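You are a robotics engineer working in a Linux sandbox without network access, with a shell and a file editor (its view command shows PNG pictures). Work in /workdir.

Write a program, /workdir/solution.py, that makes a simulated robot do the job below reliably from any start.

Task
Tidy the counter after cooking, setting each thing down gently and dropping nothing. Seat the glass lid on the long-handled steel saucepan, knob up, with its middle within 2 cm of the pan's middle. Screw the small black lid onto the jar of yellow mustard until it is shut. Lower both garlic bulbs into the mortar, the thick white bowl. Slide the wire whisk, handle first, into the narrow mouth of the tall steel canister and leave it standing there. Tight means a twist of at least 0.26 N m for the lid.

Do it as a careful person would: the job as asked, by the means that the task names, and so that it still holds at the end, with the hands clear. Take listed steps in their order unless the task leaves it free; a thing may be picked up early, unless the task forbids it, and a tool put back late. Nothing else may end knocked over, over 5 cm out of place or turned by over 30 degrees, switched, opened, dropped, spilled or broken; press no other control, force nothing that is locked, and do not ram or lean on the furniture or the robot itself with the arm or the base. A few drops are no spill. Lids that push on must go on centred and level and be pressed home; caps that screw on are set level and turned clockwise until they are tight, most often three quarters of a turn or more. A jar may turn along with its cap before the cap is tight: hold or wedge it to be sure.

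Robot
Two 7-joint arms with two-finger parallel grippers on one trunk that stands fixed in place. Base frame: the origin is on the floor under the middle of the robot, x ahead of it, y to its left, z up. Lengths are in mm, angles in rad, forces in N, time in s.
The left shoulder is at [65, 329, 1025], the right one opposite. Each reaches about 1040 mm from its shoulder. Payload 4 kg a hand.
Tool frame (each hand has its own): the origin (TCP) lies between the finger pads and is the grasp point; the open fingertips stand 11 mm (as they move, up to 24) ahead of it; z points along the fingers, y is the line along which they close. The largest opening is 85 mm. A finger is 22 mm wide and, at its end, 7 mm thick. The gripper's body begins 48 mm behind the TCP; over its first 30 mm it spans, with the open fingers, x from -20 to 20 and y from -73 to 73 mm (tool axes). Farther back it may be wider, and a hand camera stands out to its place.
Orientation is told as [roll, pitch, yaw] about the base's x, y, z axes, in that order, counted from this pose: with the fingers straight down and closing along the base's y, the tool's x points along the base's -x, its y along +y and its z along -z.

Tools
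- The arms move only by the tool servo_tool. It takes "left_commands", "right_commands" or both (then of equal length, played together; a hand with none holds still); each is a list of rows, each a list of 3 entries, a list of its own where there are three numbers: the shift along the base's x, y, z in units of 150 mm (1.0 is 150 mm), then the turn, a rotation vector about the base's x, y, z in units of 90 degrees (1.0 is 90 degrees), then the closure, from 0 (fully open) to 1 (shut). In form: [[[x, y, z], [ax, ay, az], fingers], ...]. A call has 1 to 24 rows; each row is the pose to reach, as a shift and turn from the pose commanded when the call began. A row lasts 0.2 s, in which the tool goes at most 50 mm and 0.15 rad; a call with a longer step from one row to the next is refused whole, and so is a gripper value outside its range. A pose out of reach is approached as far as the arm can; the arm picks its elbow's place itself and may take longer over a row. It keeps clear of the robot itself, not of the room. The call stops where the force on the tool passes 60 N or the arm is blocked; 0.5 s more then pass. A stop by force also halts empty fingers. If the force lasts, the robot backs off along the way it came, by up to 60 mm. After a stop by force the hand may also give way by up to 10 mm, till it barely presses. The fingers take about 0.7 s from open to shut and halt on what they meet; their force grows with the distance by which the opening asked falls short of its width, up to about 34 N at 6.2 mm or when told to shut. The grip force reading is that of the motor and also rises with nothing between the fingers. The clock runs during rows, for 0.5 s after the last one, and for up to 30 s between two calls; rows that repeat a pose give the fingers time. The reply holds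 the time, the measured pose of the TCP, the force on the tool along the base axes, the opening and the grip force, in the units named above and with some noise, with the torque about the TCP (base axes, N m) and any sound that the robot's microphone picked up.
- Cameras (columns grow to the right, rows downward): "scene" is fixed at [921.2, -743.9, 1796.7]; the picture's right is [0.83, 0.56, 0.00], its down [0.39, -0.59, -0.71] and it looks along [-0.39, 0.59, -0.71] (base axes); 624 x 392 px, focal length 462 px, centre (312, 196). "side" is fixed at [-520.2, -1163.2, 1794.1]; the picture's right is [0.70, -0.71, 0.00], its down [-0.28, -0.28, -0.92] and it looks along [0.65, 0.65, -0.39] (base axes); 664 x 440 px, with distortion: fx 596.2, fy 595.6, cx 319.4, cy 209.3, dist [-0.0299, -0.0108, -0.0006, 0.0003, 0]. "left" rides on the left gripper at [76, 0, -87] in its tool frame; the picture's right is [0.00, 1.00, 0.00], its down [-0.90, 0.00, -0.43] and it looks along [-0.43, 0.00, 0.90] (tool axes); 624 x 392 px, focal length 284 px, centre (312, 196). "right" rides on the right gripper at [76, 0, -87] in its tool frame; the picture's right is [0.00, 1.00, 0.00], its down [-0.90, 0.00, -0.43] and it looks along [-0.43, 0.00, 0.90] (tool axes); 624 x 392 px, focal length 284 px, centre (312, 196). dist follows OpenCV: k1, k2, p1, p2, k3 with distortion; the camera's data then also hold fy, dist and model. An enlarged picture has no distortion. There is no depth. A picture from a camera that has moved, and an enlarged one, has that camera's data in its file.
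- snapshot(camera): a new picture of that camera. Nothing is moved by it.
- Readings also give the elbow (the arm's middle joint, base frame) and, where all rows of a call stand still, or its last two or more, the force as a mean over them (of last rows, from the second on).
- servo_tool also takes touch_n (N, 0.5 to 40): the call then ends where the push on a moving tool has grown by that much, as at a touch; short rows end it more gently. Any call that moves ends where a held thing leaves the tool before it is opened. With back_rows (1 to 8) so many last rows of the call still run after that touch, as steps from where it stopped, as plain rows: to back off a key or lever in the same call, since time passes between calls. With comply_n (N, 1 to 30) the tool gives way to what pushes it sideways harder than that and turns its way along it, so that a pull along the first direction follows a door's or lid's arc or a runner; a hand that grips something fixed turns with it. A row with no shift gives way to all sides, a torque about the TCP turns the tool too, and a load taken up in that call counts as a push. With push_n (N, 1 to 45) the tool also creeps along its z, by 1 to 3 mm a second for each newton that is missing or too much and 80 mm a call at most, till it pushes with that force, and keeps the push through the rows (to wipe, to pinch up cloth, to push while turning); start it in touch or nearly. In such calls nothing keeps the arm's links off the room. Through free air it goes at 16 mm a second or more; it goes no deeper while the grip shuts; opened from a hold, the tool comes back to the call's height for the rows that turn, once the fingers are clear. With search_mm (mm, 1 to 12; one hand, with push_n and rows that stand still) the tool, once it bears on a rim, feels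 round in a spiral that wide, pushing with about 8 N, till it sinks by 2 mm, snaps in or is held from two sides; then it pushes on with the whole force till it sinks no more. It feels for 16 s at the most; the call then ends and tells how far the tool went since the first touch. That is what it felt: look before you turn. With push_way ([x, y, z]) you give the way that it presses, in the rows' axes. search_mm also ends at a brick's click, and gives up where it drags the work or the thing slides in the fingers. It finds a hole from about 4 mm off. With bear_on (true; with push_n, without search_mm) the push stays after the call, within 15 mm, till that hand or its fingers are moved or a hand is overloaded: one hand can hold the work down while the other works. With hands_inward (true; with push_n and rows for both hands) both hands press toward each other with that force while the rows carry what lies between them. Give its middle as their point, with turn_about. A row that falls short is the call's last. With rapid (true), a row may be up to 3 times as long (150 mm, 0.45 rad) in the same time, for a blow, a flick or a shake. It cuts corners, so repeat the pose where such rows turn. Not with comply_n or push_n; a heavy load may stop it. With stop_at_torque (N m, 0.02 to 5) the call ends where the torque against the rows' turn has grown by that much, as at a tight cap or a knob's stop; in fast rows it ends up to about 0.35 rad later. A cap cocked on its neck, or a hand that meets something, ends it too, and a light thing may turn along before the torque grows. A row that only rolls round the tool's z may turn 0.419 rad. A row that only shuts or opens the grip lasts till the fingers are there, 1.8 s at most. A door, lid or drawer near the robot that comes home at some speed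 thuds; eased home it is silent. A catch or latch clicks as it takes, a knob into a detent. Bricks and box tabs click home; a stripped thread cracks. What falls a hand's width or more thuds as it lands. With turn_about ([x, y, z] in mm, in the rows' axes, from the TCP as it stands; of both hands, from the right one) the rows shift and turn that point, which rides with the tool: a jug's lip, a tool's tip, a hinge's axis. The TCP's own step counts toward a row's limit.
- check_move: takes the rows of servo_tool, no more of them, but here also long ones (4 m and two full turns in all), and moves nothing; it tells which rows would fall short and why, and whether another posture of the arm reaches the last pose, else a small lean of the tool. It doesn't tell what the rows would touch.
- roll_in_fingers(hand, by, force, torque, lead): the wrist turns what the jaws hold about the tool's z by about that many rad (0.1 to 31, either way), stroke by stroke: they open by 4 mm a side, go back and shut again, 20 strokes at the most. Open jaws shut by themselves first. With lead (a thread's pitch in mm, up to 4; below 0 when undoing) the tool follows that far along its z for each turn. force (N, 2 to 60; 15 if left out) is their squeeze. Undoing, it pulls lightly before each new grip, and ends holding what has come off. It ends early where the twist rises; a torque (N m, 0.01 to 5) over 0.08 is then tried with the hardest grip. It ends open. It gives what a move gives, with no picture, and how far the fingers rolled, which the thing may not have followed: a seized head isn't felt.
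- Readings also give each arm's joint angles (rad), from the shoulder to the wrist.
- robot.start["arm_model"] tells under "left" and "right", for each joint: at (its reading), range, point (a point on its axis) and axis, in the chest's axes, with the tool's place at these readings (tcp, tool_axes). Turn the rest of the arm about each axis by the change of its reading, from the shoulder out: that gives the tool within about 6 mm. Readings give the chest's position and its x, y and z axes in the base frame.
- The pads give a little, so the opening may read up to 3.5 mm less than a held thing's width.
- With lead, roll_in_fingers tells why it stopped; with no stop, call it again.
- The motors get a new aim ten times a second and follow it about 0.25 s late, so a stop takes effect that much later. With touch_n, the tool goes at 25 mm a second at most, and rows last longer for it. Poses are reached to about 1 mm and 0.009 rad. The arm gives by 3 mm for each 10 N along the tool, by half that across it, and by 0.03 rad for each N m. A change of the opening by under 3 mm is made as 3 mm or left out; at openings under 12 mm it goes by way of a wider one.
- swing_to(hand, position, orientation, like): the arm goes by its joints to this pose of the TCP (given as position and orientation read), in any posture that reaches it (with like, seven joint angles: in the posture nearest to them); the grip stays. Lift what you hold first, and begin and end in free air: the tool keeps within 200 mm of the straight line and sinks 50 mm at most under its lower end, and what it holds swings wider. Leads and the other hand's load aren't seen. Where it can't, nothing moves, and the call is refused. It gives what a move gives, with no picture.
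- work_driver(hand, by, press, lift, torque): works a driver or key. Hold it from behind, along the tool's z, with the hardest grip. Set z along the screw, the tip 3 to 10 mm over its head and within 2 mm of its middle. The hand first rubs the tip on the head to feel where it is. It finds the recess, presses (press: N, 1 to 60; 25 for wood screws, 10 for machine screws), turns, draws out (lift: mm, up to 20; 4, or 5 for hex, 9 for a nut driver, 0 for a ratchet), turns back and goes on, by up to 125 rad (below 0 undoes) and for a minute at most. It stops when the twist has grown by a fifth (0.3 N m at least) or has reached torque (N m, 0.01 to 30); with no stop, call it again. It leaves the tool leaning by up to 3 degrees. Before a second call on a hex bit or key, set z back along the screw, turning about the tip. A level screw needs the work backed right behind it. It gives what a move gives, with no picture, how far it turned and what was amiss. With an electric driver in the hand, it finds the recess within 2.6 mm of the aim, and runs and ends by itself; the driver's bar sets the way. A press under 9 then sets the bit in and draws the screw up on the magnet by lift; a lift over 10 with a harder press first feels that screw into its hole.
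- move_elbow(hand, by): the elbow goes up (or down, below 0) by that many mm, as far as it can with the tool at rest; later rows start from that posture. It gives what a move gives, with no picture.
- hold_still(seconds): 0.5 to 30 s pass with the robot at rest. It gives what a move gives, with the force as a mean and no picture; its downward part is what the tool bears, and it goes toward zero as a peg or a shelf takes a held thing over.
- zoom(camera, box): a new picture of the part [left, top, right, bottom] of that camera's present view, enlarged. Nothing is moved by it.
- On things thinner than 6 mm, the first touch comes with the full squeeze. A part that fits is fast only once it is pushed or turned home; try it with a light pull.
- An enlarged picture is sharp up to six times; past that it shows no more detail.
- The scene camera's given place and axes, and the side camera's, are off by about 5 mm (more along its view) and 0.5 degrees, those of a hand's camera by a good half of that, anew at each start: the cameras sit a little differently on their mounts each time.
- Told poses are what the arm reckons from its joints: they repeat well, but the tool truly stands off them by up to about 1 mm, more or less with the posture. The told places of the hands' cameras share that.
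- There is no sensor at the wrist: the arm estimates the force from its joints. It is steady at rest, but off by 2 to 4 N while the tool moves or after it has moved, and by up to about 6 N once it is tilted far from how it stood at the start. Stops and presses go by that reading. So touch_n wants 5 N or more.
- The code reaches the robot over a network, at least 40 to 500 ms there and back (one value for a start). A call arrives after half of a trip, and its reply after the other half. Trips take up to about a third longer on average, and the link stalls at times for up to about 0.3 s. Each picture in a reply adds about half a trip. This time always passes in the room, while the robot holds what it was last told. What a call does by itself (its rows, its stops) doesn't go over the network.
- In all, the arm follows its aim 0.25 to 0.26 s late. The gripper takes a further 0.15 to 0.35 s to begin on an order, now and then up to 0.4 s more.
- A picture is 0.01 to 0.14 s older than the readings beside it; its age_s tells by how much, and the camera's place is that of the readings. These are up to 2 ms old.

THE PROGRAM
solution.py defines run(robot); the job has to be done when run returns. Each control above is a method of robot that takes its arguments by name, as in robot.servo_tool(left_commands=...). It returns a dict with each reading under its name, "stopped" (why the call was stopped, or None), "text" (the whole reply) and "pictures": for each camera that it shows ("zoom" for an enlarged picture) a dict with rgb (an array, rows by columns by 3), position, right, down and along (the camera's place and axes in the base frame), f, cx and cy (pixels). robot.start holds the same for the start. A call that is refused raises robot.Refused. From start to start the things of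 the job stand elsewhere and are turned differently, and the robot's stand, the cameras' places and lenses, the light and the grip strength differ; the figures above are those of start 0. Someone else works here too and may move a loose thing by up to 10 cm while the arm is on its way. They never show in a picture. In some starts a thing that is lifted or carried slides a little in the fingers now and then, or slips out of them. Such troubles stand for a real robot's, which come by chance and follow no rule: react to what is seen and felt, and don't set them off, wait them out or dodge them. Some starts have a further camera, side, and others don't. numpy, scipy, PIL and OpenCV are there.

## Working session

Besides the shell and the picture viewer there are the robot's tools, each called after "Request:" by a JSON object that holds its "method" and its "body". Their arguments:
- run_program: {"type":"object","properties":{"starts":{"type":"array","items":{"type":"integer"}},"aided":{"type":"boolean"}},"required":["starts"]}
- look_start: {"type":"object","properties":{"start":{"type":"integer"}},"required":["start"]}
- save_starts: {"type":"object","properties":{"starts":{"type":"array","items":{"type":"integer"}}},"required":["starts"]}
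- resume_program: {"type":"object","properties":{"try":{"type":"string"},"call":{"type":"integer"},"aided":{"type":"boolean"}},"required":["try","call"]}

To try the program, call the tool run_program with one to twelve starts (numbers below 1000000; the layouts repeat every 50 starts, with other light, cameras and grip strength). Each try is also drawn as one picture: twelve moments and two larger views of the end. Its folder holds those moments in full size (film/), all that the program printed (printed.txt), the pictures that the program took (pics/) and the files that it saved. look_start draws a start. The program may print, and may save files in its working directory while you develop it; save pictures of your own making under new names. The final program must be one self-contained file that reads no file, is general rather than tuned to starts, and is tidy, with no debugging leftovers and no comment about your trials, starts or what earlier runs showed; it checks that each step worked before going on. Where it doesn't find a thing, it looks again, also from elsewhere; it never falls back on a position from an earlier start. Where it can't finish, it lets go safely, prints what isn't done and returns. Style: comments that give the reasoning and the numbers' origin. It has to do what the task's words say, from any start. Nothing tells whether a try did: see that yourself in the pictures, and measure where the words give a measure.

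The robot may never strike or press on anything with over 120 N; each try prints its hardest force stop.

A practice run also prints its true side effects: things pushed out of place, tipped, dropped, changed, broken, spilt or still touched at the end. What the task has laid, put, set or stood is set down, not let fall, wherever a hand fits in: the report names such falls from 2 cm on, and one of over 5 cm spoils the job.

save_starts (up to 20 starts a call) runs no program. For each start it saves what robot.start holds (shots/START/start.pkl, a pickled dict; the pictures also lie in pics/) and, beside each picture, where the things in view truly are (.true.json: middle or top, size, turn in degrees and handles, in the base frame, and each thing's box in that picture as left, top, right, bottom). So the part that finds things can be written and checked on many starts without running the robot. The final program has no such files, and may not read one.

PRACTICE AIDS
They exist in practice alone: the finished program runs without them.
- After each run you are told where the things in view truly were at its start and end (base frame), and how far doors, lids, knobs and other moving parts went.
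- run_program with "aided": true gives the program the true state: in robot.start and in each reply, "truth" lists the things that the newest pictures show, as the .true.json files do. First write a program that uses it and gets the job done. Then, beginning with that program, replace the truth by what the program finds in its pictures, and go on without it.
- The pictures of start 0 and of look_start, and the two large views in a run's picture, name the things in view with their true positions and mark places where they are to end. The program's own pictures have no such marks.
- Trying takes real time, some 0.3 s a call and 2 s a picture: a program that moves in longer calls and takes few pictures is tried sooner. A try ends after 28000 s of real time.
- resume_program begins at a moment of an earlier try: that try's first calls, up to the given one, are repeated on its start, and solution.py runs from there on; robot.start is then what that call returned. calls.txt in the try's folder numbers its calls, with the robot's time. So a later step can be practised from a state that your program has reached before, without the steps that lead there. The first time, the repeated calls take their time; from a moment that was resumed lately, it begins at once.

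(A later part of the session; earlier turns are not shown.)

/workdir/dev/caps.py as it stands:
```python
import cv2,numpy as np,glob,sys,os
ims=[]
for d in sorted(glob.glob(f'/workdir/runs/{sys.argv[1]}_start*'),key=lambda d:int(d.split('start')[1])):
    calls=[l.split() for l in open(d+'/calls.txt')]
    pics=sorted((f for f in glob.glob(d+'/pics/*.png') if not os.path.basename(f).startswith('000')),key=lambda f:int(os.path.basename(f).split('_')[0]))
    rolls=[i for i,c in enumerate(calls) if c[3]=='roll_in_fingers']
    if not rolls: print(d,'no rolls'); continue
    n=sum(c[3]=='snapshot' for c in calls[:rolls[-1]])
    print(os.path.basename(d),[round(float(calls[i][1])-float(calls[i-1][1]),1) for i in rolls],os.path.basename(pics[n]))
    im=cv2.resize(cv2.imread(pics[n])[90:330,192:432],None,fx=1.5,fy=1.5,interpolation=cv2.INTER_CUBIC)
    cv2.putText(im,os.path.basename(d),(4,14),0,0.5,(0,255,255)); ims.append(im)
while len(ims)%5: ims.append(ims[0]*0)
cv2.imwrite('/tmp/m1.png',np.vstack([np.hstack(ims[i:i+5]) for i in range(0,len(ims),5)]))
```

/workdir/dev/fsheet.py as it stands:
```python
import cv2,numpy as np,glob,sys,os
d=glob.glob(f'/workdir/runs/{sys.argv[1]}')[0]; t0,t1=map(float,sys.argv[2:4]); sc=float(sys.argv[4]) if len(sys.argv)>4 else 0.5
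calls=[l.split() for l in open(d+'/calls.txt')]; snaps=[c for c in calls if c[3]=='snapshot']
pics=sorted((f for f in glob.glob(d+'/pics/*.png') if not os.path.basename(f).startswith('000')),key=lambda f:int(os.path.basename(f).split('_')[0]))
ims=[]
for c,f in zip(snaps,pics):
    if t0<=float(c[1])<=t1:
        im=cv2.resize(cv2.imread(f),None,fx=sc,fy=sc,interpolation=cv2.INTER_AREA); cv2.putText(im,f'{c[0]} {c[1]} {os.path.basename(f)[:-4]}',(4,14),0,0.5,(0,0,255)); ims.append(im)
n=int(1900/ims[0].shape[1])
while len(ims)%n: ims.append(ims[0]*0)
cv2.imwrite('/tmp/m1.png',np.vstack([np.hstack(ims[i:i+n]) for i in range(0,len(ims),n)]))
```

View /tmp/m2.png

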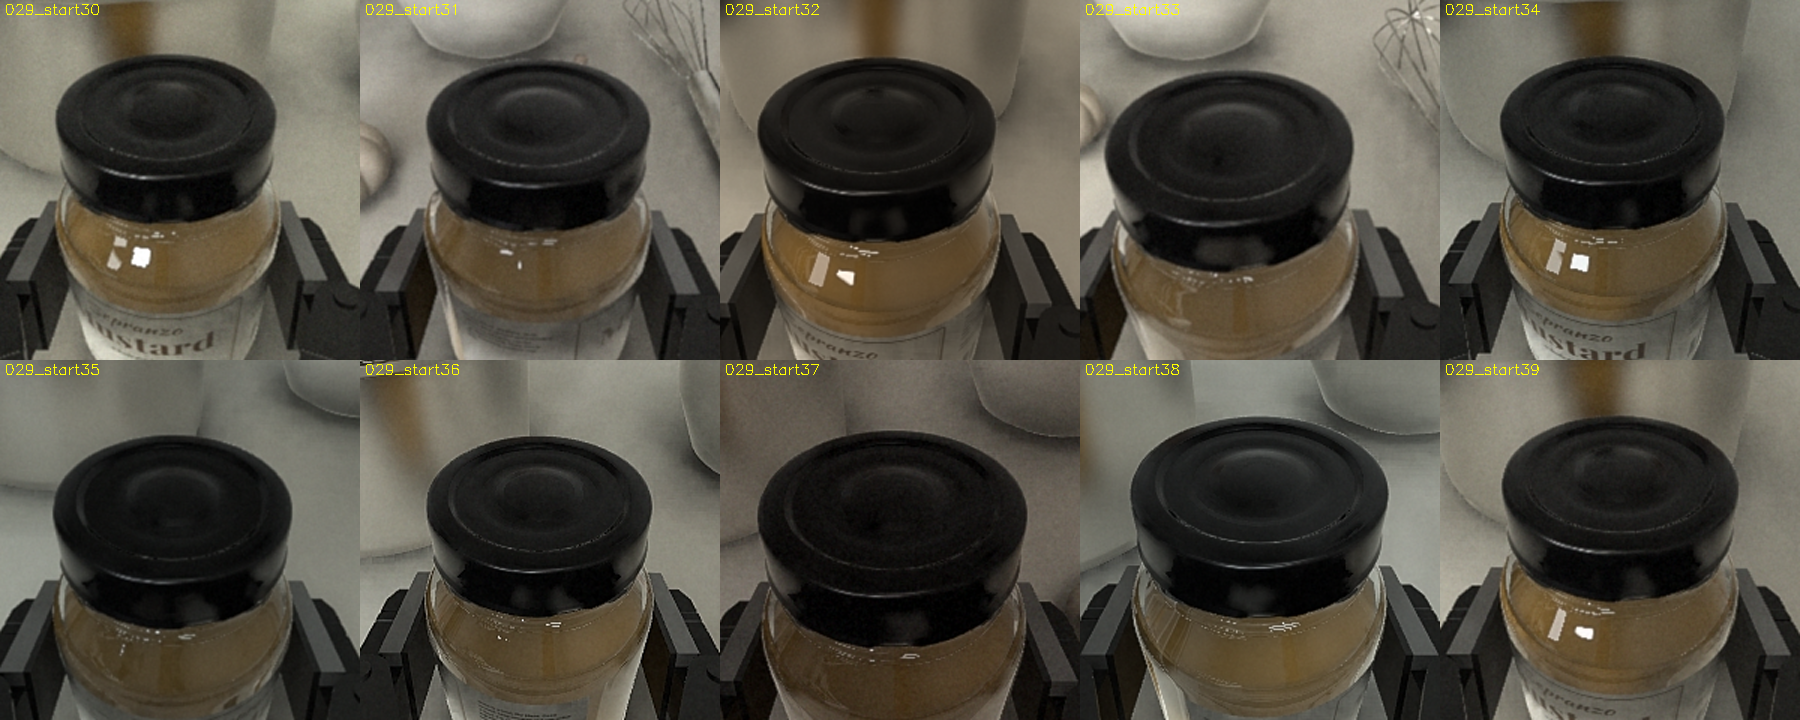

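View /tmp/m1.png

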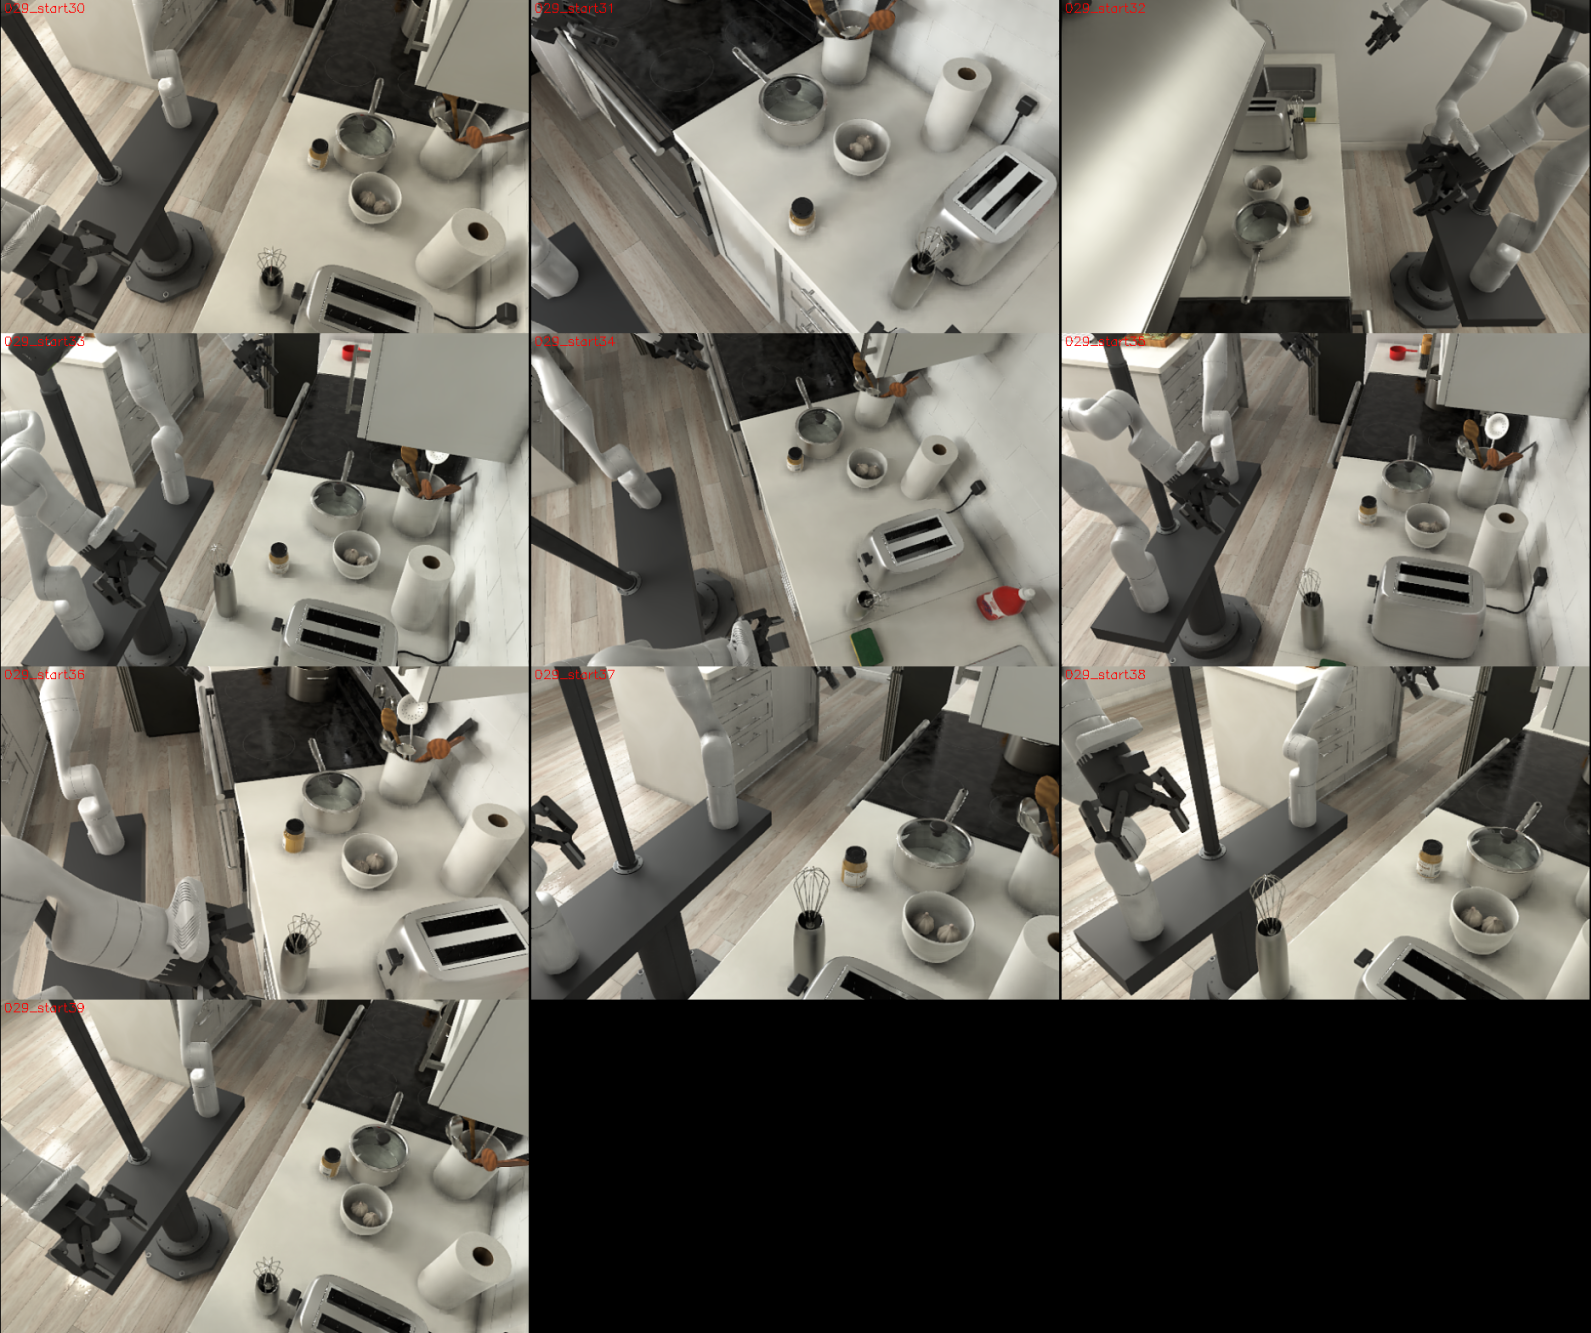

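Request:
{"method": "run_program", "body": {"starts": [40,41,42,43,44,45,46,47,48,49], "aided": false}}

```text
start 40: the program ran to its end; ended at 588 s after 232 calls; force stops 0; side effects: none; picture: runs/030_start40/film.png
truly, at the start (base frame, mm): saucepan lid middle [540.0, 360.0, 944.0], turned -90.0 degrees; saucepan middle [720.0, 353.0, 964.0], turned 90.0 degrees; mustard jar middle [600.0, 190.0, 958.0], turned -90.0 degrees; garlic bulb middle [518.0, 32.0, 937.0], turned 161.0 degrees; mortar middle [772.0, 57.0, 960.0], turned -127.0 degrees; garlic bulb middle [576.0, 111.0, 937.0], turned 17.0 degrees; whisk middle [648.0, -73.0, 932.0], turned 101.0 degrees; steel canister middle [588.0, -222.0, 1005.0], turned -8.0 degrees; lid middle [500.0, 160.0, 921.0], turned -90.0 degrees; sponge middle [600.0, -470.0, 931.0]; toaster browning dial middle [672.0, -290.0, 953.0], turned to 100.0 degrees (shut 0.0, open 250.0); toaster cancel button middle [675.0, -230.0, 953.0], slid to -0.0 (shut 0.0, open 2.0); toaster lever middle [781.0, -260.0, 1041.0], slid to -0.0 (shut 0.0, open 76.0)
truly, at the end (base frame, mm): saucepan lid middle [721.0, 271.0, 1031.0], turned -99.0 degrees; saucepan middle [720.0, 353.0, 964.0], turned 90.0 degrees; mustard jar middle [600.0, 190.0, 958.0], turned -90.0 degrees; garlic bulb middle [796.0, 49.0, 967.0], turned 171.0 degrees; mortar middle [772.0, 57.0, 960.0], turned -127.0 degrees; garlic bulb middle [749.0, 45.0, 971.0], turned 8.0 degrees; whisk middle [596.0, -219.0, 1066.0], turned -132.0 degrees; steel canister middle [588.0, -222.0, 1005.0], turned -8.0 degrees; sponge middle [600.0, -470.0, 931.0]; lid middle [600.0, 190.0, 998.0], turned 65.0 degrees; toaster browning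 dial middle [672.0, -290.0, 953.0], turned to 100.0 degrees (shut 0.0, open 250.0)
truly, parts that move: toaster browning dial turns from 0 (shut) to 250 (open) degrees: 100 at the start, 100 to 100 on the way, 100 at the end; toaster cancel button slides from 0 (shut) to 2 (open) mm: -0 at the start, -0 to -0 on the way, -0 at the end; toaster lever slides from 0 (shut) to 76 (open) mm: -0 at the start, -0 to -0 on the way, -0 at the end; top counter drawer slides from 0 (shut) to 495 (open) mm: 0 at the start, 0 to 0 on the way, 0 at the end; second counter drawer slides from 0 (shut) to 495 (open) mm: 0 at the start, 0 to 0 on the way, 0 at the end
All done.

start 41: the program ran to its end; ended at 480 s after 243 calls; force stops 0; side effects: none; picture: runs/030_start41/film.png
truly, at the start (base frame, mm): saucepan lid middle [590.0, 260.0, 944.0], turned -90.0 degrees; saucepan middle [770.0, 253.0, 964.0], turned 90.0 degrees; mustard jar middle [650.0, 90.0, 958.0], turned -90.0 degrees; garlic bulb middle [533.0, -32.0, 937.0], turned 35.0 degrees; mortar middle [792.0, -9.0, 960.0], turned 180.0 degrees; garlic bulb middle [659.0, -70.0, 937.0], turned -107.0 degrees; whisk middle [698.0, -173.0, 932.0], turned 101.0 degrees; steel canister middle [592.0, -463.0, 1005.0], turned 11.0 degrees; lid middle [550.0, 60.0, 921.0], turned -90.0 degrees; toaster cancel button middle [725.0, -330.0, 953.0], slid to -0.0 (shut 0.0, open 2.0); toaster browning dial middle [722.0, -390.0, 953.0], turned to 100.0 degrees (shut 0.0, open 250.0); sponge middle [650.0, -570.0, 931.0]
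truly, at the end (base frame, mm): saucepan lid middle [769.0, 171.0, 1030.0], turned -95.0 degrees; saucepan middle [770.0, 253.0, 964.0], turned 90.0 degrees; mustard jar middle [650.0, 91.0, 958.0], turned -89.0 degrees; garlic bulb middle [764.0, -19.0, 967.0], turned 29.0 degrees; mortar middle [792.0, -9.0, 960.0], turned 180.0 degrees; garlic bulb middle [815.0, 1.0, 967.0], turned -113.0 degrees; whisk middle [593.0, -463.0, 1066.0], turned -163.0 degrees; steel canister middle [592.0, -463.0, 1005.0], turned 11.0 degrees; toaster browning dial middle [722.0, -390.0, 953.0], turned to 100.0 degrees (shut 0.0, open 250.0); sponge middle [650.0, -570.0, 931.0]
truly, parts that move: toaster cancel button slides from 0 (shut) to 2 (open) mm: -0 at the start, -0 to -0 on the way, -0 at the end; toaster browning dial turns from 0 (shut) to 250 (open) degrees: 100 at the start, 100 to 100 on the way, 100 at the end; toaster lever slides from 0 (shut) to 76 (open) mm: -0 at the start, -0 to -0 on the way, -0 at the end; top counter drawer slides from 0 (shut) to 495 (open) mm: 0 at the start, 0 to 0 on the way, 0 at the end; second counter drawer slides from 0 (shut) to 495 (open) mm: 0 at the start, 0 to 0 on the way, 0 at the end
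All done.

start 42: the program ran to its end; ended at 491 s after 224 calls; force stops 0; side effects: none; picture: runs/030_start42/film.png
truly, at the start (base frame, mm): saucepan lid middle [540.0, 310.0, 944.0], turned -90.0 degrees; saucepan middle [720.0, 303.0, 964.0], turned 90.0 degrees; mustard jar middle [600.0, 140.0, 958.0], turned -90.0 degrees; garlic bulb middle [531.0, -35.0, 937.0], turned -94.0 degrees; mortar middle [775.0, 32.0, 960.0], turned 167.0 degrees; garlic bulb middle [604.0, 14.0, 937.0], turned -139.0 degrees; whisk middle [648.0, -123.0, 932.0], turned 101.0 degrees; steel canister middle [609.0, -208.0, 1005.0], turned 64.0 degrees; lid middle [500.0, 110.0, 921.0], turned -90.0 degrees; toaster browning dial middle [672.0, -340.0, 953.0], turned to 100.0 degrees (shut 0.0, open 250.0); sponge middle [600.0, -520.0, 931.0]; toaster cancel button middle [675.0, -280.0, 953.0], slid to -0.0 (shut 0.0, open 2.0)
truly, at the end (base frame, mm): saucepan lid middle [721.0, 220.0, 1030.0], turned -97.0 degrees; saucepan middle [720.0, 303.0, 964.0], turned 90.0 degrees; mustard jar middle [601.0, 140.0, 958.0], turned -90.0 degrees; garlic bulb middle [758.0, 37.0, 969.0], turned -82.0 degrees; mortar middle [775.0, 32.0, 960.0], turned 167.0 degrees; garlic bulb middle [801.0, 18.0, 967.0], turned -113.0 degrees; whisk middle [602.0, -202.0, 1066.0], turned -138.0 degrees; steel canister middle [609.0, -208.0, 1005.0], turned 64.0 degrees; sponge middle [600.0, -520.0, 931.0]; toaster browning dial middle [672.0, -340.0, 953.0], turned to 100.0 degrees (shut 0.0, open 250.0); lid middle [601.0, 140.0, 998.0], turned 96.0 degrees; toaster cancel button middle [675.0, -280.0, 953.0], slid to -0.0 (shut 0.0, open 2.0); toaster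 lever middle [781.0, -310.0, 1041.0], slid to -0.0 (shut 0.0, open 76.0)
truly, parts that move: toaster browning dial turns from 0 (shut) to 250 (open) degrees: 100 at the start, 100 to 100 on the way, 100 at the end; toaster cancel button slides from 0 (shut) to 2 (open) mm: -0 at the start, -0 to -0 on the way, -0 at the end; toaster lever slides from 0 (shut) to 76 (open) mm: -0 at the start, -0 to -0 on the way, -0 at the end; top counter drawer slides from 0 (shut) to 495 (open) mm: 0 at the start, 0 to 0 on the way, 0 at the end; second counter drawer slides from 0 (shut) to 495 (open) mm: 0 at the start, 0 to 0 on the way, 0 at the end
All done.

start 43: the program ran to its end; ended at 493 s after 236 calls; force stops 0; side effects: garlic bulb was let fall 2 cm into its place; picture: runs/030_start43/film.png
truly, at the start (base frame, mm): saucepan lid middle [590.0, 360.0, 944.0], turned -90.0 degrees; saucepan middle [770.0, 353.0, 964.0], turned 90.0 degrees; mustard jar middle [650.0, 190.0, 958.0], turned -90.0 degrees; garlic bulb middle [596.0, -162.0, 937.0], turned -116.0 degrees; mortar middle [854.0, 62.0, 960.0], turned 33.0 degrees; garlic bulb middle [672.0, 108.0, 937.0], turned 25.0 degrees; whisk middle [698.0, -73.0, 932.0], turned 101.0 degrees; steel canister middle [637.0, -255.0, 1005.0], turned 57.0 degrees; lid middle [550.0, 160.0, 921.0], turned -90.0 degrees; sponge middle [650.0, -470.0, 931.0]; toaster browning dial middle [722.0, -290.0, 953.0], turned to 100.0 degrees (shut 0.0, open 250.0)
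truly, at the end (base frame, mm): saucepan lid middle [771.0, 270.0, 1030.0], turned -98.0 degrees; saucepan middle [770.0, 353.0, 964.0], turned 90.0 degrees; mustard jar middle [650.0, 190.0, 958.0], turned -90.0 degrees; garlic bulb middle [885.0, 49.0, 967.0], turned -92.0 degrees; mortar middle [854.0, 62.0, 960.0], turned 33.0 degrees; garlic bulb middle [859.0, 90.0, 967.0], turned 14.0 degrees; whisk middle [634.0, -253.0, 1066.0], turned -143.0 degrees; steel canister middle [637.0, -255.0, 1005.0], turned 57.0 degrees; sponge middle [650.0, -470.0, 931.0]; lid middle [650.0, 190.0, 998.0], turned 68.0 degrees
truly, parts that move: toaster browning dial turns from 0 (shut) to 250 (open) degrees: 100 at the start, 100 to 100 on the way, 100 at the end; toaster cancel button slides from 0 (shut) to 2 (open) mm: -0 at the start, -0 to -0 on the way, -0 at the end; toaster lever slides from 0 (shut) to 76 (open) mm: -0 at the start, -0 to -0 on the way, -0 at the end; top counter drawer slides from 0 (shut) to 495 (open) mm: 0 at the start, 0 to 0 on the way, 0 at the end; second counter drawer slides from 0 (shut) to 495 (open) mm: 0 at the start, 0 to 0 on the way, 0 at the end
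All done.

start 44: the program ran to its end; ended at 499 s after 230 calls; force stops 0; side effects: none; picture: runs/030_start44/film.png
truly, at the start (base frame, mm): saucepan lid middle [640.0, 360.0, 944.0], turned -90.0 degrees; saucepan middle [820.0, 353.0, 964.0], turned 90.0 degrees; mustard jar middle [700.0, 190.0, 958.0], turned -90.0 degrees; garlic bulb middle [609.0, 47.0, 937.0], turned -96.0 degrees; mortar middle [873.0, 79.0, 960.0], turned 102.0 degrees; garlic bulb middle [682.0, 112.0, 937.0], turned -34.0 degrees; whisk middle [748.0, -73.0, 932.0], turned 101.0 degrees; steel canister middle [706.0, -291.0, 1005.0], turned -51.0 degrees; lid middle [600.0, 160.0, 921.0], turned -90.0 degrees; sponge middle [700.0, -470.0, 931.0]; toaster browning dial middle [772.0, -290.0, 953.0], turned to 100.0 degrees (shut 0.0, open 250.0)
truly, at the end (base frame, mm): saucepan lid middle [820.0, 271.0, 1031.0], turned -97.0 degrees; saucepan middle [820.0, 353.0, 964.0], turned 90.0 degrees; mustard jar middle [700.0, 191.0, 958.0], turned -90.0 degrees; garlic bulb middle [904.0, 71.0, 967.0], turned -89.0 degrees; mortar middle [873.0, 79.0, 960.0], turned 102.0 degrees; garlic bulb middle [859.0, 83.0, 967.0], turned -64.0 degrees; whisk middle [706.0, -290.0, 1066.0], turned -163.0 degrees; steel canister middle [706.0, -291.0, 1005.0], turned -51.0 degrees; sponge middle [700.0, -470.0, 931.0]
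truly, parts that move: toaster browning dial turns from 0 (shut) to 250 (open) degrees: 100 at the start, 100 to 100 on the way, 100 at the end; toaster cancel button slides from 0 (shut) to 2 (open) mm: -0 at the start, -0 to -0 on the way, -0 at the end; toaster lever slides from 0 (shut) to 76 (open) mm: -0 at the start, -0 to -0 on the way, -0 at the end; top counter drawer slides from 0 (shut) to 495 (open) mm: 0 at the start, 0 to 0 on the way, 0 at the end; second counter drawer slides from 0 (shut) to 495 (open) mm: 0 at the start, 0 to 0 on the way, 0 at the end
All done.

start 45: the program ran to its end; ended at 1009 s after 483 calls; force stops 0; side effects: none; picture: runs/030_start45/film.png
truly, at the start (base frame, mm): saucepan lid middle [572.0, 358.0, 944.0], turned 178.0 degrees; saucepan middle [770.0, 353.0, 964.0], turned 90.0 degrees; mustard jar middle [650.0, 190.0, 958.0], turned -90.0 degrees; garlic bulb middle [609.0, 2.0, 937.0], turned -27.0 degrees; mortar middle [858.0, 43.0, 960.0], turned 81.0 degrees; garlic bulb middle [725.0, 89.0, 937.0], turned 63.0 degrees; whisk middle [698.0, -73.0, 932.0], turned 101.0 degrees; steel canister middle [541.0, -321.0, 1005.0], turned -43.0 degrees; lid middle [550.0, 160.0, 921.0], turned -90.0 degrees; sponge middle [650.0, -470.0, 931.0]; toaster cancel button middle [725.0, -230.0, 953.0], slid to -0.0 (shut 0.0, open 2.0)
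truly, at the end (base frame, mm): saucepan lid middle [771.0, 269.0, 1030.0], turned 170.0 degrees; saucepan middle [770.0, 353.0, 964.0], turned 90.0 degrees; mustard jar middle [649.0, 191.0, 958.0], turned -89.0 degrees; garlic bulb middle [887.0, 31.0, 967.0], turned -14.0 degrees; mortar middle [858.0, 43.0, 960.0], turned 80.0 degrees; garlic bulb middle [843.0, 48.0, 971.0], turned 61.0 degrees; whisk middle [542.0, -320.0, 1066.0], turned 42.0 degrees; steel canister middle [541.0, -321.0, 1005.0], turned -43.0 degrees; sponge middle [650.0, -470.0, 931.0]; lid middle [649.0, 191.0, 998.0], turned 87.0 degrees
truly, parts that move: toaster cancel button slides from 0 (shut) to 2 (open) mm: -0 at the start, -0 to -0 on the way, -0 at the end; toaster lever slides from 0 (shut) to 76 (open) mm: -0 at the start, -0 to -0 on the way, -0 at the end; toaster browning dial turns from 0 (shut) to 250 (open) degrees: 100 at the start, 100 to 100 on the way, 100 at the end; top counter drawer slides from 0 (shut) to 495 (open) mm: 0 at the start, 0 to 0 on the way, 0 at the end; second counter drawer slides from 0 (shut) to 495 (open) mm: 0 at the start, 0 to 0 on the way, 0 at the end
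Trying again: the right hand did not get there: stopped in row 7 (right hand): the held thing left the tool; the commanded pose is now the measured one.
Trying again: the right hand did not get there: out of reach.
Trying again: the right hand did not get there: out of reach.
Trying again: the fingers did not close on the whisk.
Trying again: the right hand did not get there: out of reach.
Trying again: the right hand did not get there: out of reach.
Trying again: the right hand did not get there: out of reach.
All done.

start 46: the program ran to its end; ended at 485 s after 227 calls; force stops 0; side effects: none; picture: runs/030_start46/film.png
truly, at the start (base frame, mm): saucepan lid middle [590.0, 310.0, 944.0], turned -90.0 degrees; saucepan middle [770.0, 303.0, 964.0], turned 90.0 degrees; mustard jar middle [650.0, 140.0, 958.0], turned -90.0 degrees; garlic bulb middle [550.0, -19.0, 937.0], turned -160.0 degrees; mortar middle [839.0, 15.0, 960.0], turned -132.0 degrees; garlic bulb middle [621.0, 35.0, 937.0], turned 176.0 degrees; whisk middle [698.0, -123.0, 932.0], turned 101.0 degrees; steel canister middle [529.0, -234.0, 1005.0], turned 17.0 degrees; lid middle [550.0, 110.0, 921.0], turned -90.0 degrees; sponge middle [650.0, -520.0, 931.0]; toaster browning dial middle [722.0, -340.0, 953.0], turned to 100.0 degrees (shut 0.0, open 250.0)
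truly, at the end (base frame, mm): saucepan lid middle [769.0, 220.0, 1030.0], turned -96.0 degrees; saucepan middle [770.0, 303.0, 964.0], turned 90.0 degrees; mustard jar middle [650.0, 141.0, 958.0], turned -89.0 degrees; garlic bulb middle [867.0, 0.0, 967.0], turned -148.0 degrees; mortar middle [839.0, 15.0, 960.0], turned -132.0 degrees; garlic bulb middle [821.0, 14.0, 969.0], turned 158.0 degrees; whisk middle [537.0, -230.0, 1066.0], turned -127.0 degrees; steel canister middle [529.0, -234.0, 1005.0], turned 17.0 degrees; sponge middle [650.0, -520.0, 931.0]; toaster browning dial middle [722.0, -340.0, 953.0], turned to 100.0 degrees (shut 0.0, open 250.0)
truly, parts that move: toaster browning dial turns from 0 (shut) to 250 (open) degrees: 100 at the start, 100 to 100 on the way, 100 at the end; toaster cancel button slides from 0 (shut) to 2 (open) mm: -0 at the start, -0 to -0 on the way, -0 at the end; toaster lever slides from 0 (shut) to 76 (open) mm: -0 at the start, -0 to -0 on the way, -0 at the end; top counter drawer slides from 0 (shut) to 495 (open) mm: 0 at the start, 0 to 0 on the way, 0 at the end; second counter drawer slides from 0 (shut) to 495 (open) mm: 0 at the start, 0 to 0 on the way, 0 at the end
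All done.

start 47: the program ran to its end; ended at 627 s after 311 calls; force stops 0; side effects: none; picture: runs/030_start47/film.png
truly, at the start (base frame, mm): saucepan lid middle [640.0, 310.0, 944.0], turned -90.0 degrees; saucepan middle [820.0, 303.0, 964.0], turned 90.0 degrees; mustard jar middle [700.0, 140.0, 958.0], turned -90.0 degrees; garlic bulb middle [574.0, -221.0, 937.0], turned 66.0 degrees; mortar middle [809.0, 7.0, 960.0], turned -109.0 degrees; garlic bulb middle [637.0, 34.0, 937.0], turned 49.0 degrees; whisk middle [748.0, -123.0, 932.0], turned 101.0 degrees; steel canister middle [655.0, -416.0, 1005.0], turned -167.0 degrees; lid middle [600.0, 110.0, 921.0], turned -90.0 degrees; sponge middle [700.0, -520.0, 931.0]
truly, at the end (base frame, mm): saucepan lid middle [820.0, 221.0, 1030.0], turned -94.0 degrees; saucepan middle [820.0, 303.0, 964.0], turned 90.0 degrees; mustard jar middle [700.0, 140.0, 958.0], turned -89.0 degrees; garlic bulb middle [795.0, 16.0, 969.0], turned 91.0 degrees; mortar middle [809.0, 7.0, 960.0], turned -109.0 degrees; garlic bulb middle [841.0, -2.0, 967.0], turned 51.0 degrees; whisk middle [661.0, -416.0, 1066.0], turned -162.0 degrees; steel canister middle [655.0, -416.0, 1005.0], turned -167.0 degrees
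truly, parts that move: toaster cancel button slides from 0 (shut) to 2 (open) mm: -0 at the start, -0 to -0 on the way, -0 at the end; toaster browning dial turns from 0 (shut) to 250 (open) degrees: 100 at the start, 100 to 100 on the way, 100 at the end; toaster lever slides from 0 (shut) to 76 (open) mm: -0 at the start, -0 to -0 on the way, -0 at the end; top counter drawer slides from 0 (shut) to 495 (open) mm: 0 at the start, 0 to 0 on the way, 0 at the end; second counter drawer slides from 0 (shut) to 495 (open) mm: 0 at the start, 0 to 0 on the way, 0 at the end
Trying again: the whisk has slid toward the fingertips.
All done.

start 48: the program ran to its end; ended at 473 s after 225 calls; force stops 0; side effects: none; picture: runs/030_start48/film.png
truly, at the start (base frame, mm): saucepan lid middle [540.0, 310.0, 944.0], turned -90.0 degrees; saucepan middle [720.0, 303.0, 964.0], turned 90.0 degrees; mustard jar middle [578.0, 165.0, 958.0], turned -86.0 degrees; garlic bulb middle [618.0, -35.0, 937.0], turned 5.0 degrees; mortar middle [739.0, 29.0, 960.0], turned -175.0 degrees; garlic bulb middle [493.0, -29.0, 937.0], turned 49.0 degrees; whisk middle [648.0, -123.0, 932.0], turned 101.0 degrees; steel canister middle [615.0, -289.0, 1005.0], turned 86.0 degrees; lid middle [500.0, 110.0, 921.0], turned -90.0 degrees; toaster browning dial middle [672.0, -340.0, 953.0], turned to 100.0 degrees (shut 0.0, open 250.0); sponge middle [600.0, -520.0, 931.0]; toaster lever middle [781.0, -310.0, 1041.0], slid to -0.0 (shut 0.0, open 76.0)
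truly, at the end (base frame, mm): saucepan lid middle [721.0, 221.0, 1030.0], turned -96.0 degrees; saucepan middle [720.0, 303.0, 964.0], turned 90.0 degrees; mustard jar middle [579.0, 166.0, 958.0], turned -84.0 degrees; garlic bulb middle [718.0, 42.0, 967.0], turned 16.0 degrees; mortar middle [739.0, 29.0, 960.0], turned -175.0 degrees; garlic bulb middle [762.0, 19.0, 967.0], turned 62.0 degrees; whisk middle [616.0, -290.0, 1066.0], turned -143.0 degrees; steel canister middle [615.0, -289.0, 1005.0], turned 86.0 degrees; sponge middle [600.0, -520.0, 931.0]; lid middle [579.0, 166.0, 998.0], turned 86.0 degrees; toaster browning dial middle [672.0, -340.0, 953.0], turned to 100.0 degrees (shut 0.0, open 250.0); toaster cancel button middle [675.0, -280.0, 953.0], slid to -0.0 (shut 0.0, open 2.0); toaster lever middle [781.0, -310.0, 1041.0], slid to -0.0 (shut 0.0, open 76.0)
truly, parts that move: toaster browning dial turns from 0 (shut) to 250 (open) degrees: 100 at the start, 100 to 100 on the way, 100 at the end; toaster lever slides from 0 (shut) to 76 (open) mm: -0 at the start, -0 to -0 on the way, -0 at the end; toaster cancel button slides from 0 (shut) to 2 (open) mm: -0 at the start, -0 to -0 on the way, -0 at the end; top counter drawer slides from 0 (shut) to 495 (open) mm: 0 at the start, 0 to 0 on the way, 0 at the end; second counter drawer slides from 0 (shut) to 495 (open) mm: 0 at the start, 0 to 0 on the way, 0 at the end
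All done.

start 49: the program ran to its end; ended at 514 s after 231 calls; force stops 0; side effects: none; picture: runs/030_start49/film.png
truly, at the start (base frame, mm): saucepan lid middle [590.0, 310.0, 944.0], turned -90.0 degrees; saucepan middle [770.0, 303.0, 964.0], turned 90.0 degrees; mustard jar middle [557.0, -17.0, 958.0], turned 179.0 degrees; garlic bulb middle [702.0, 26.0, 937.0], turned 1.0 degrees; mortar middle [827.0, 14.0, 960.0], turned -109.0 degrees; garlic bulb middle [640.0, 59.0, 937.0], turned -86.0 degrees; whisk middle [698.0, -123.0, 932.0], turned 101.0 degrees; steel canister middle [659.0, -341.0, 1005.0], turned 49.0 degrees; lid middle [550.0, 110.0, 921.0], turned -90.0 degrees; sponge middle [650.0, -520.0, 931.0]; toaster browning dial middle [722.0, -340.0, 953.0], turned to 100.0 degrees (shut 0.0, open 250.0); toaster cancel button middle [725.0, -280.0, 953.0], slid to -0.0 (shut 0.0, open 2.0)
truly, at the end (base frame, mm): saucepan lid middle [771.0, 220.0, 1031.0], turned -96.0 degrees; saucepan middle [770.0, 303.0, 964.0], turned 90.0 degrees; mustard jar middle [557.0, -17.0, 958.0], turned 178.0 degrees; garlic bulb middle [859.0, 5.0, 967.0], turned 4.0 degrees; mortar middle [827.0, 14.0, 960.0], turned -109.0 degrees; garlic bulb middle [813.0, 18.0, 971.0], turned -74.0 degrees; whisk middle [658.0, -341.0, 1066.0], turned -158.0 degrees; steel canister middle [659.0, -341.0, 1005.0], turned 49.0 degrees; sponge middle [650.0, -520.0, 931.0]; toaster browning dial middle [722.0, -340.0, 953.0], turned to 100.0 degrees (shut 0.0, open 250.0)
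truly, parts that move: toaster browning dial turns from 0 (shut) to 250 (open) degrees: 100 at the start, 100 to 100 on the way, 100 at the end; toaster cancel button slides from 0 (shut) to 2 (open) mm: -0 at the start, -0 to -0 on the way, -0 at the end; toaster lever slides from 0 (shut) to 76 (open) mm: -0 at the start, -0 to -0 on the way, -0 at the end; top counter drawer slides from 0 (shut) to 495 (open) mm: 0 at the start, 0 to 0 on the way, 0 at the end; second counter drawer slides from 0 (shut) to 495 (open) mm: 0 at the start, 0 to 0 on the way, 0 at the end
All done.
```

```bash
cd /workdir && python3 dev/caps.py 030 && cp /tmp/m1.png /tmp/m2.png; awk '$2>=380 {printf "%s:%d:%s ", $1,$2,substr($4,1,2)}' runs/030_start45/calls.txt; python3 dev/fsheet.py 030_start45 395 700 0.43
```

```text
030_start40 [8.5, 8.1, 8.0, 15.9] 138_right.png
030_start41 [7.6, 7.6, 7.5, 15.5] 146_right.png
030_start42 [7.4, 7.4, 7.7, 15.2] 134_right.png
030_start43 [7.6, 7.8, 7.6, 14.9] 135_right.png
030_start44 [7.4, 7.7, 8.0, 15.3] 138_right.png
030_start45 [7.8, 7.5, 7.9, 15.5] 134_right.png
030_start46 [7.3, 7.9, 7.6, 15.0] 133_right.png
030_start47 [7.5, 7.8, 7.6, 15.3] 136_right.png
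030_start48 [7.8, 7.6, 7.9, 15.2] 132_right.png
030_start49 [7.7, 8.0, 7.6, 15.5] 141_right.png
184:380:se 185:381:ho 186:381:sn 187:383:se 188:384:ho 189:384:sn 190:386:se 191:388:se 192:389:se 193:391:se 194:392:se 195:393:ho 196:393:sn 197:395:se 198:396:ho 199:398:ho 200:399:se 201:400:se 202:406:se 203:407:se 204:408:se 205:411:se 206:412:ho 207:412:sn 208:416:se 209:417:ho 210:417:sn 211:421:se 212:422:se 213:426:se 214:427:ho 215:428:sn 216:431:se 217:432:ho 218:432:sn 219:443:se 220:444:se 221:448:se 222:449:ho 223:449:sn 224:454:se 225:455:se 226:460:se 227:464:se 228:465:ho 229:466:ho 230:472:se 231:476:se 232:477:se 233:480:se 234:481:ho 235:481:sn 236:485:se 237:486:ho 238:486:sn 239:491:se 240:492:se 241:495:sw 242:498:se 243:499:ho 244:499:sn 245:502:se 246:504:ho 247:504:sn 248:513:se 249:513:se 250:517:se 251:519:ho 252:519:sn 253:520:ho 254:520:sn 255:525:se 256:526:se 257:531:se 258:535:se 259:536:ho 260:537:ho 261:543:se 262:547:se 263:548:se 264:551:se 265:552:ho 266:552:sn 267:555:se 268:557:ho 269:557:sn 270:561:se 271:562:se 272:567:sw 273:571:se 274:572:ho 275:572:sn 276:575:se 277:576:ho 278:577:sn 279:587:se 280:587:se 281:592:se 282:593:ho 283:593:sn 284:597:se 285:598:se 286:604:se 287:608:se 288:609:se 289:611:ho 290:611:sn 291:613:se 292:614:ho 293:614:sn 294:616:se 295:618:se 296:619:se 297:620:ho 298:620:sn 299:622:se 300:623:ho 301:623:sn 302:625:se 303:628:se 304:629:se 305:631:se 306:633:se 307:634:ho 308:635:ho 309:641:se 310:645:se 311:646:se 312:649:se 313:650:ho 314:651:sn 315:654:se 316:655:ho 317:655:sn 318:659:se 319:660:se 320:665:sw 321:669:se 322:670:ho 323:671:sn 324:674:se 325:675:ho 326:675:sn 327:685:se 328:686:se 329:690:se 330:691:ho 331:691:sn 332:696:se 333:696:se 334:702:se 335:704:se 336:705:ho 337:706:ho 338:711:se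 339:714:se 340:714:se 341:717:se 342:719:ho 343:719:sn 344:722:se 345:723:ho 346:723:sn 347:728:se 348:729:se 349:732:se 350:733:ho 351:734:sn 352:737:se 353:738:ho 354:738:sn 355:747:se 356:748:se 357:752:se 358:753:ho 359:753:sn 360:755:ho 361:755:sn 362:759:se 363:760:se 364:766:se 365:767:se 366:769:ho 367:770:ho 368:775:se 369:777:se 370:778:se 371:781:se 372:782:ho 373:782:sn 374:786:se 375:787:ho 376:787:sn 377:792:se 378:792:se 379:796:se 380:797:ho 381:798:sn 382:801:se 383:802:ho 384:802:sn 385:812:se 386:813:se 387:817:se 388:818:ho 389:818:sn 390:823:se 391:824:se 392:829:se 393:833:se 394:834:se 395:836:ho 396:836:sn 397:838:se 398:839:ho 399:839:sn 400:840:se 401:843:se 402:844:se 403:846:se 404:848:se 405:849:ho 406:850:ho 407:855:se 408:860:se 409:861:se 410:864:sw 411:867:se 412:868:ho 413:868:sn 414:871:se 415:872:ho 416:873:sn 417:877:se 418:878:se 419:882:sw 420:887:se 421:888:ho 422:888:sn 423:891:se 424:893:ho 425:893:sn 426:902:se 427:903:se 428:907:se 429:908:ho 430:908:sn 431:913:se 432:914:se 433:919:se 434:920:se 435:922:se 436:923:ho 437:923:sn 438:925:se 439:926:ho 440:926:sn 441:928:se 442:930:se 443:932:se 444:933:se 445:934:se 446:935:ho 447:935:sn 448:939:se 449:940:ho 450:940:sn 451:946:se 452:948:se 453:954:se 454:955:se 455:956:ho 456:956:sn 457:959:se 458:960:ho 459:960:sn 460:963:se 461:964:ho 462:964:sn 463:967:ho 464:967:sn 465:969:se 466:973:se 467:974:ho 468:974:sn 469:978:se 470:983:se 471:984:se 472:986:se 473:989:se 474:990:ho 475:990:sn 476:991:ho 477:997:se 478:997:se 479:998:se 480:999:ho 481:1005:se 482:1008:se 483:1009:se 
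```

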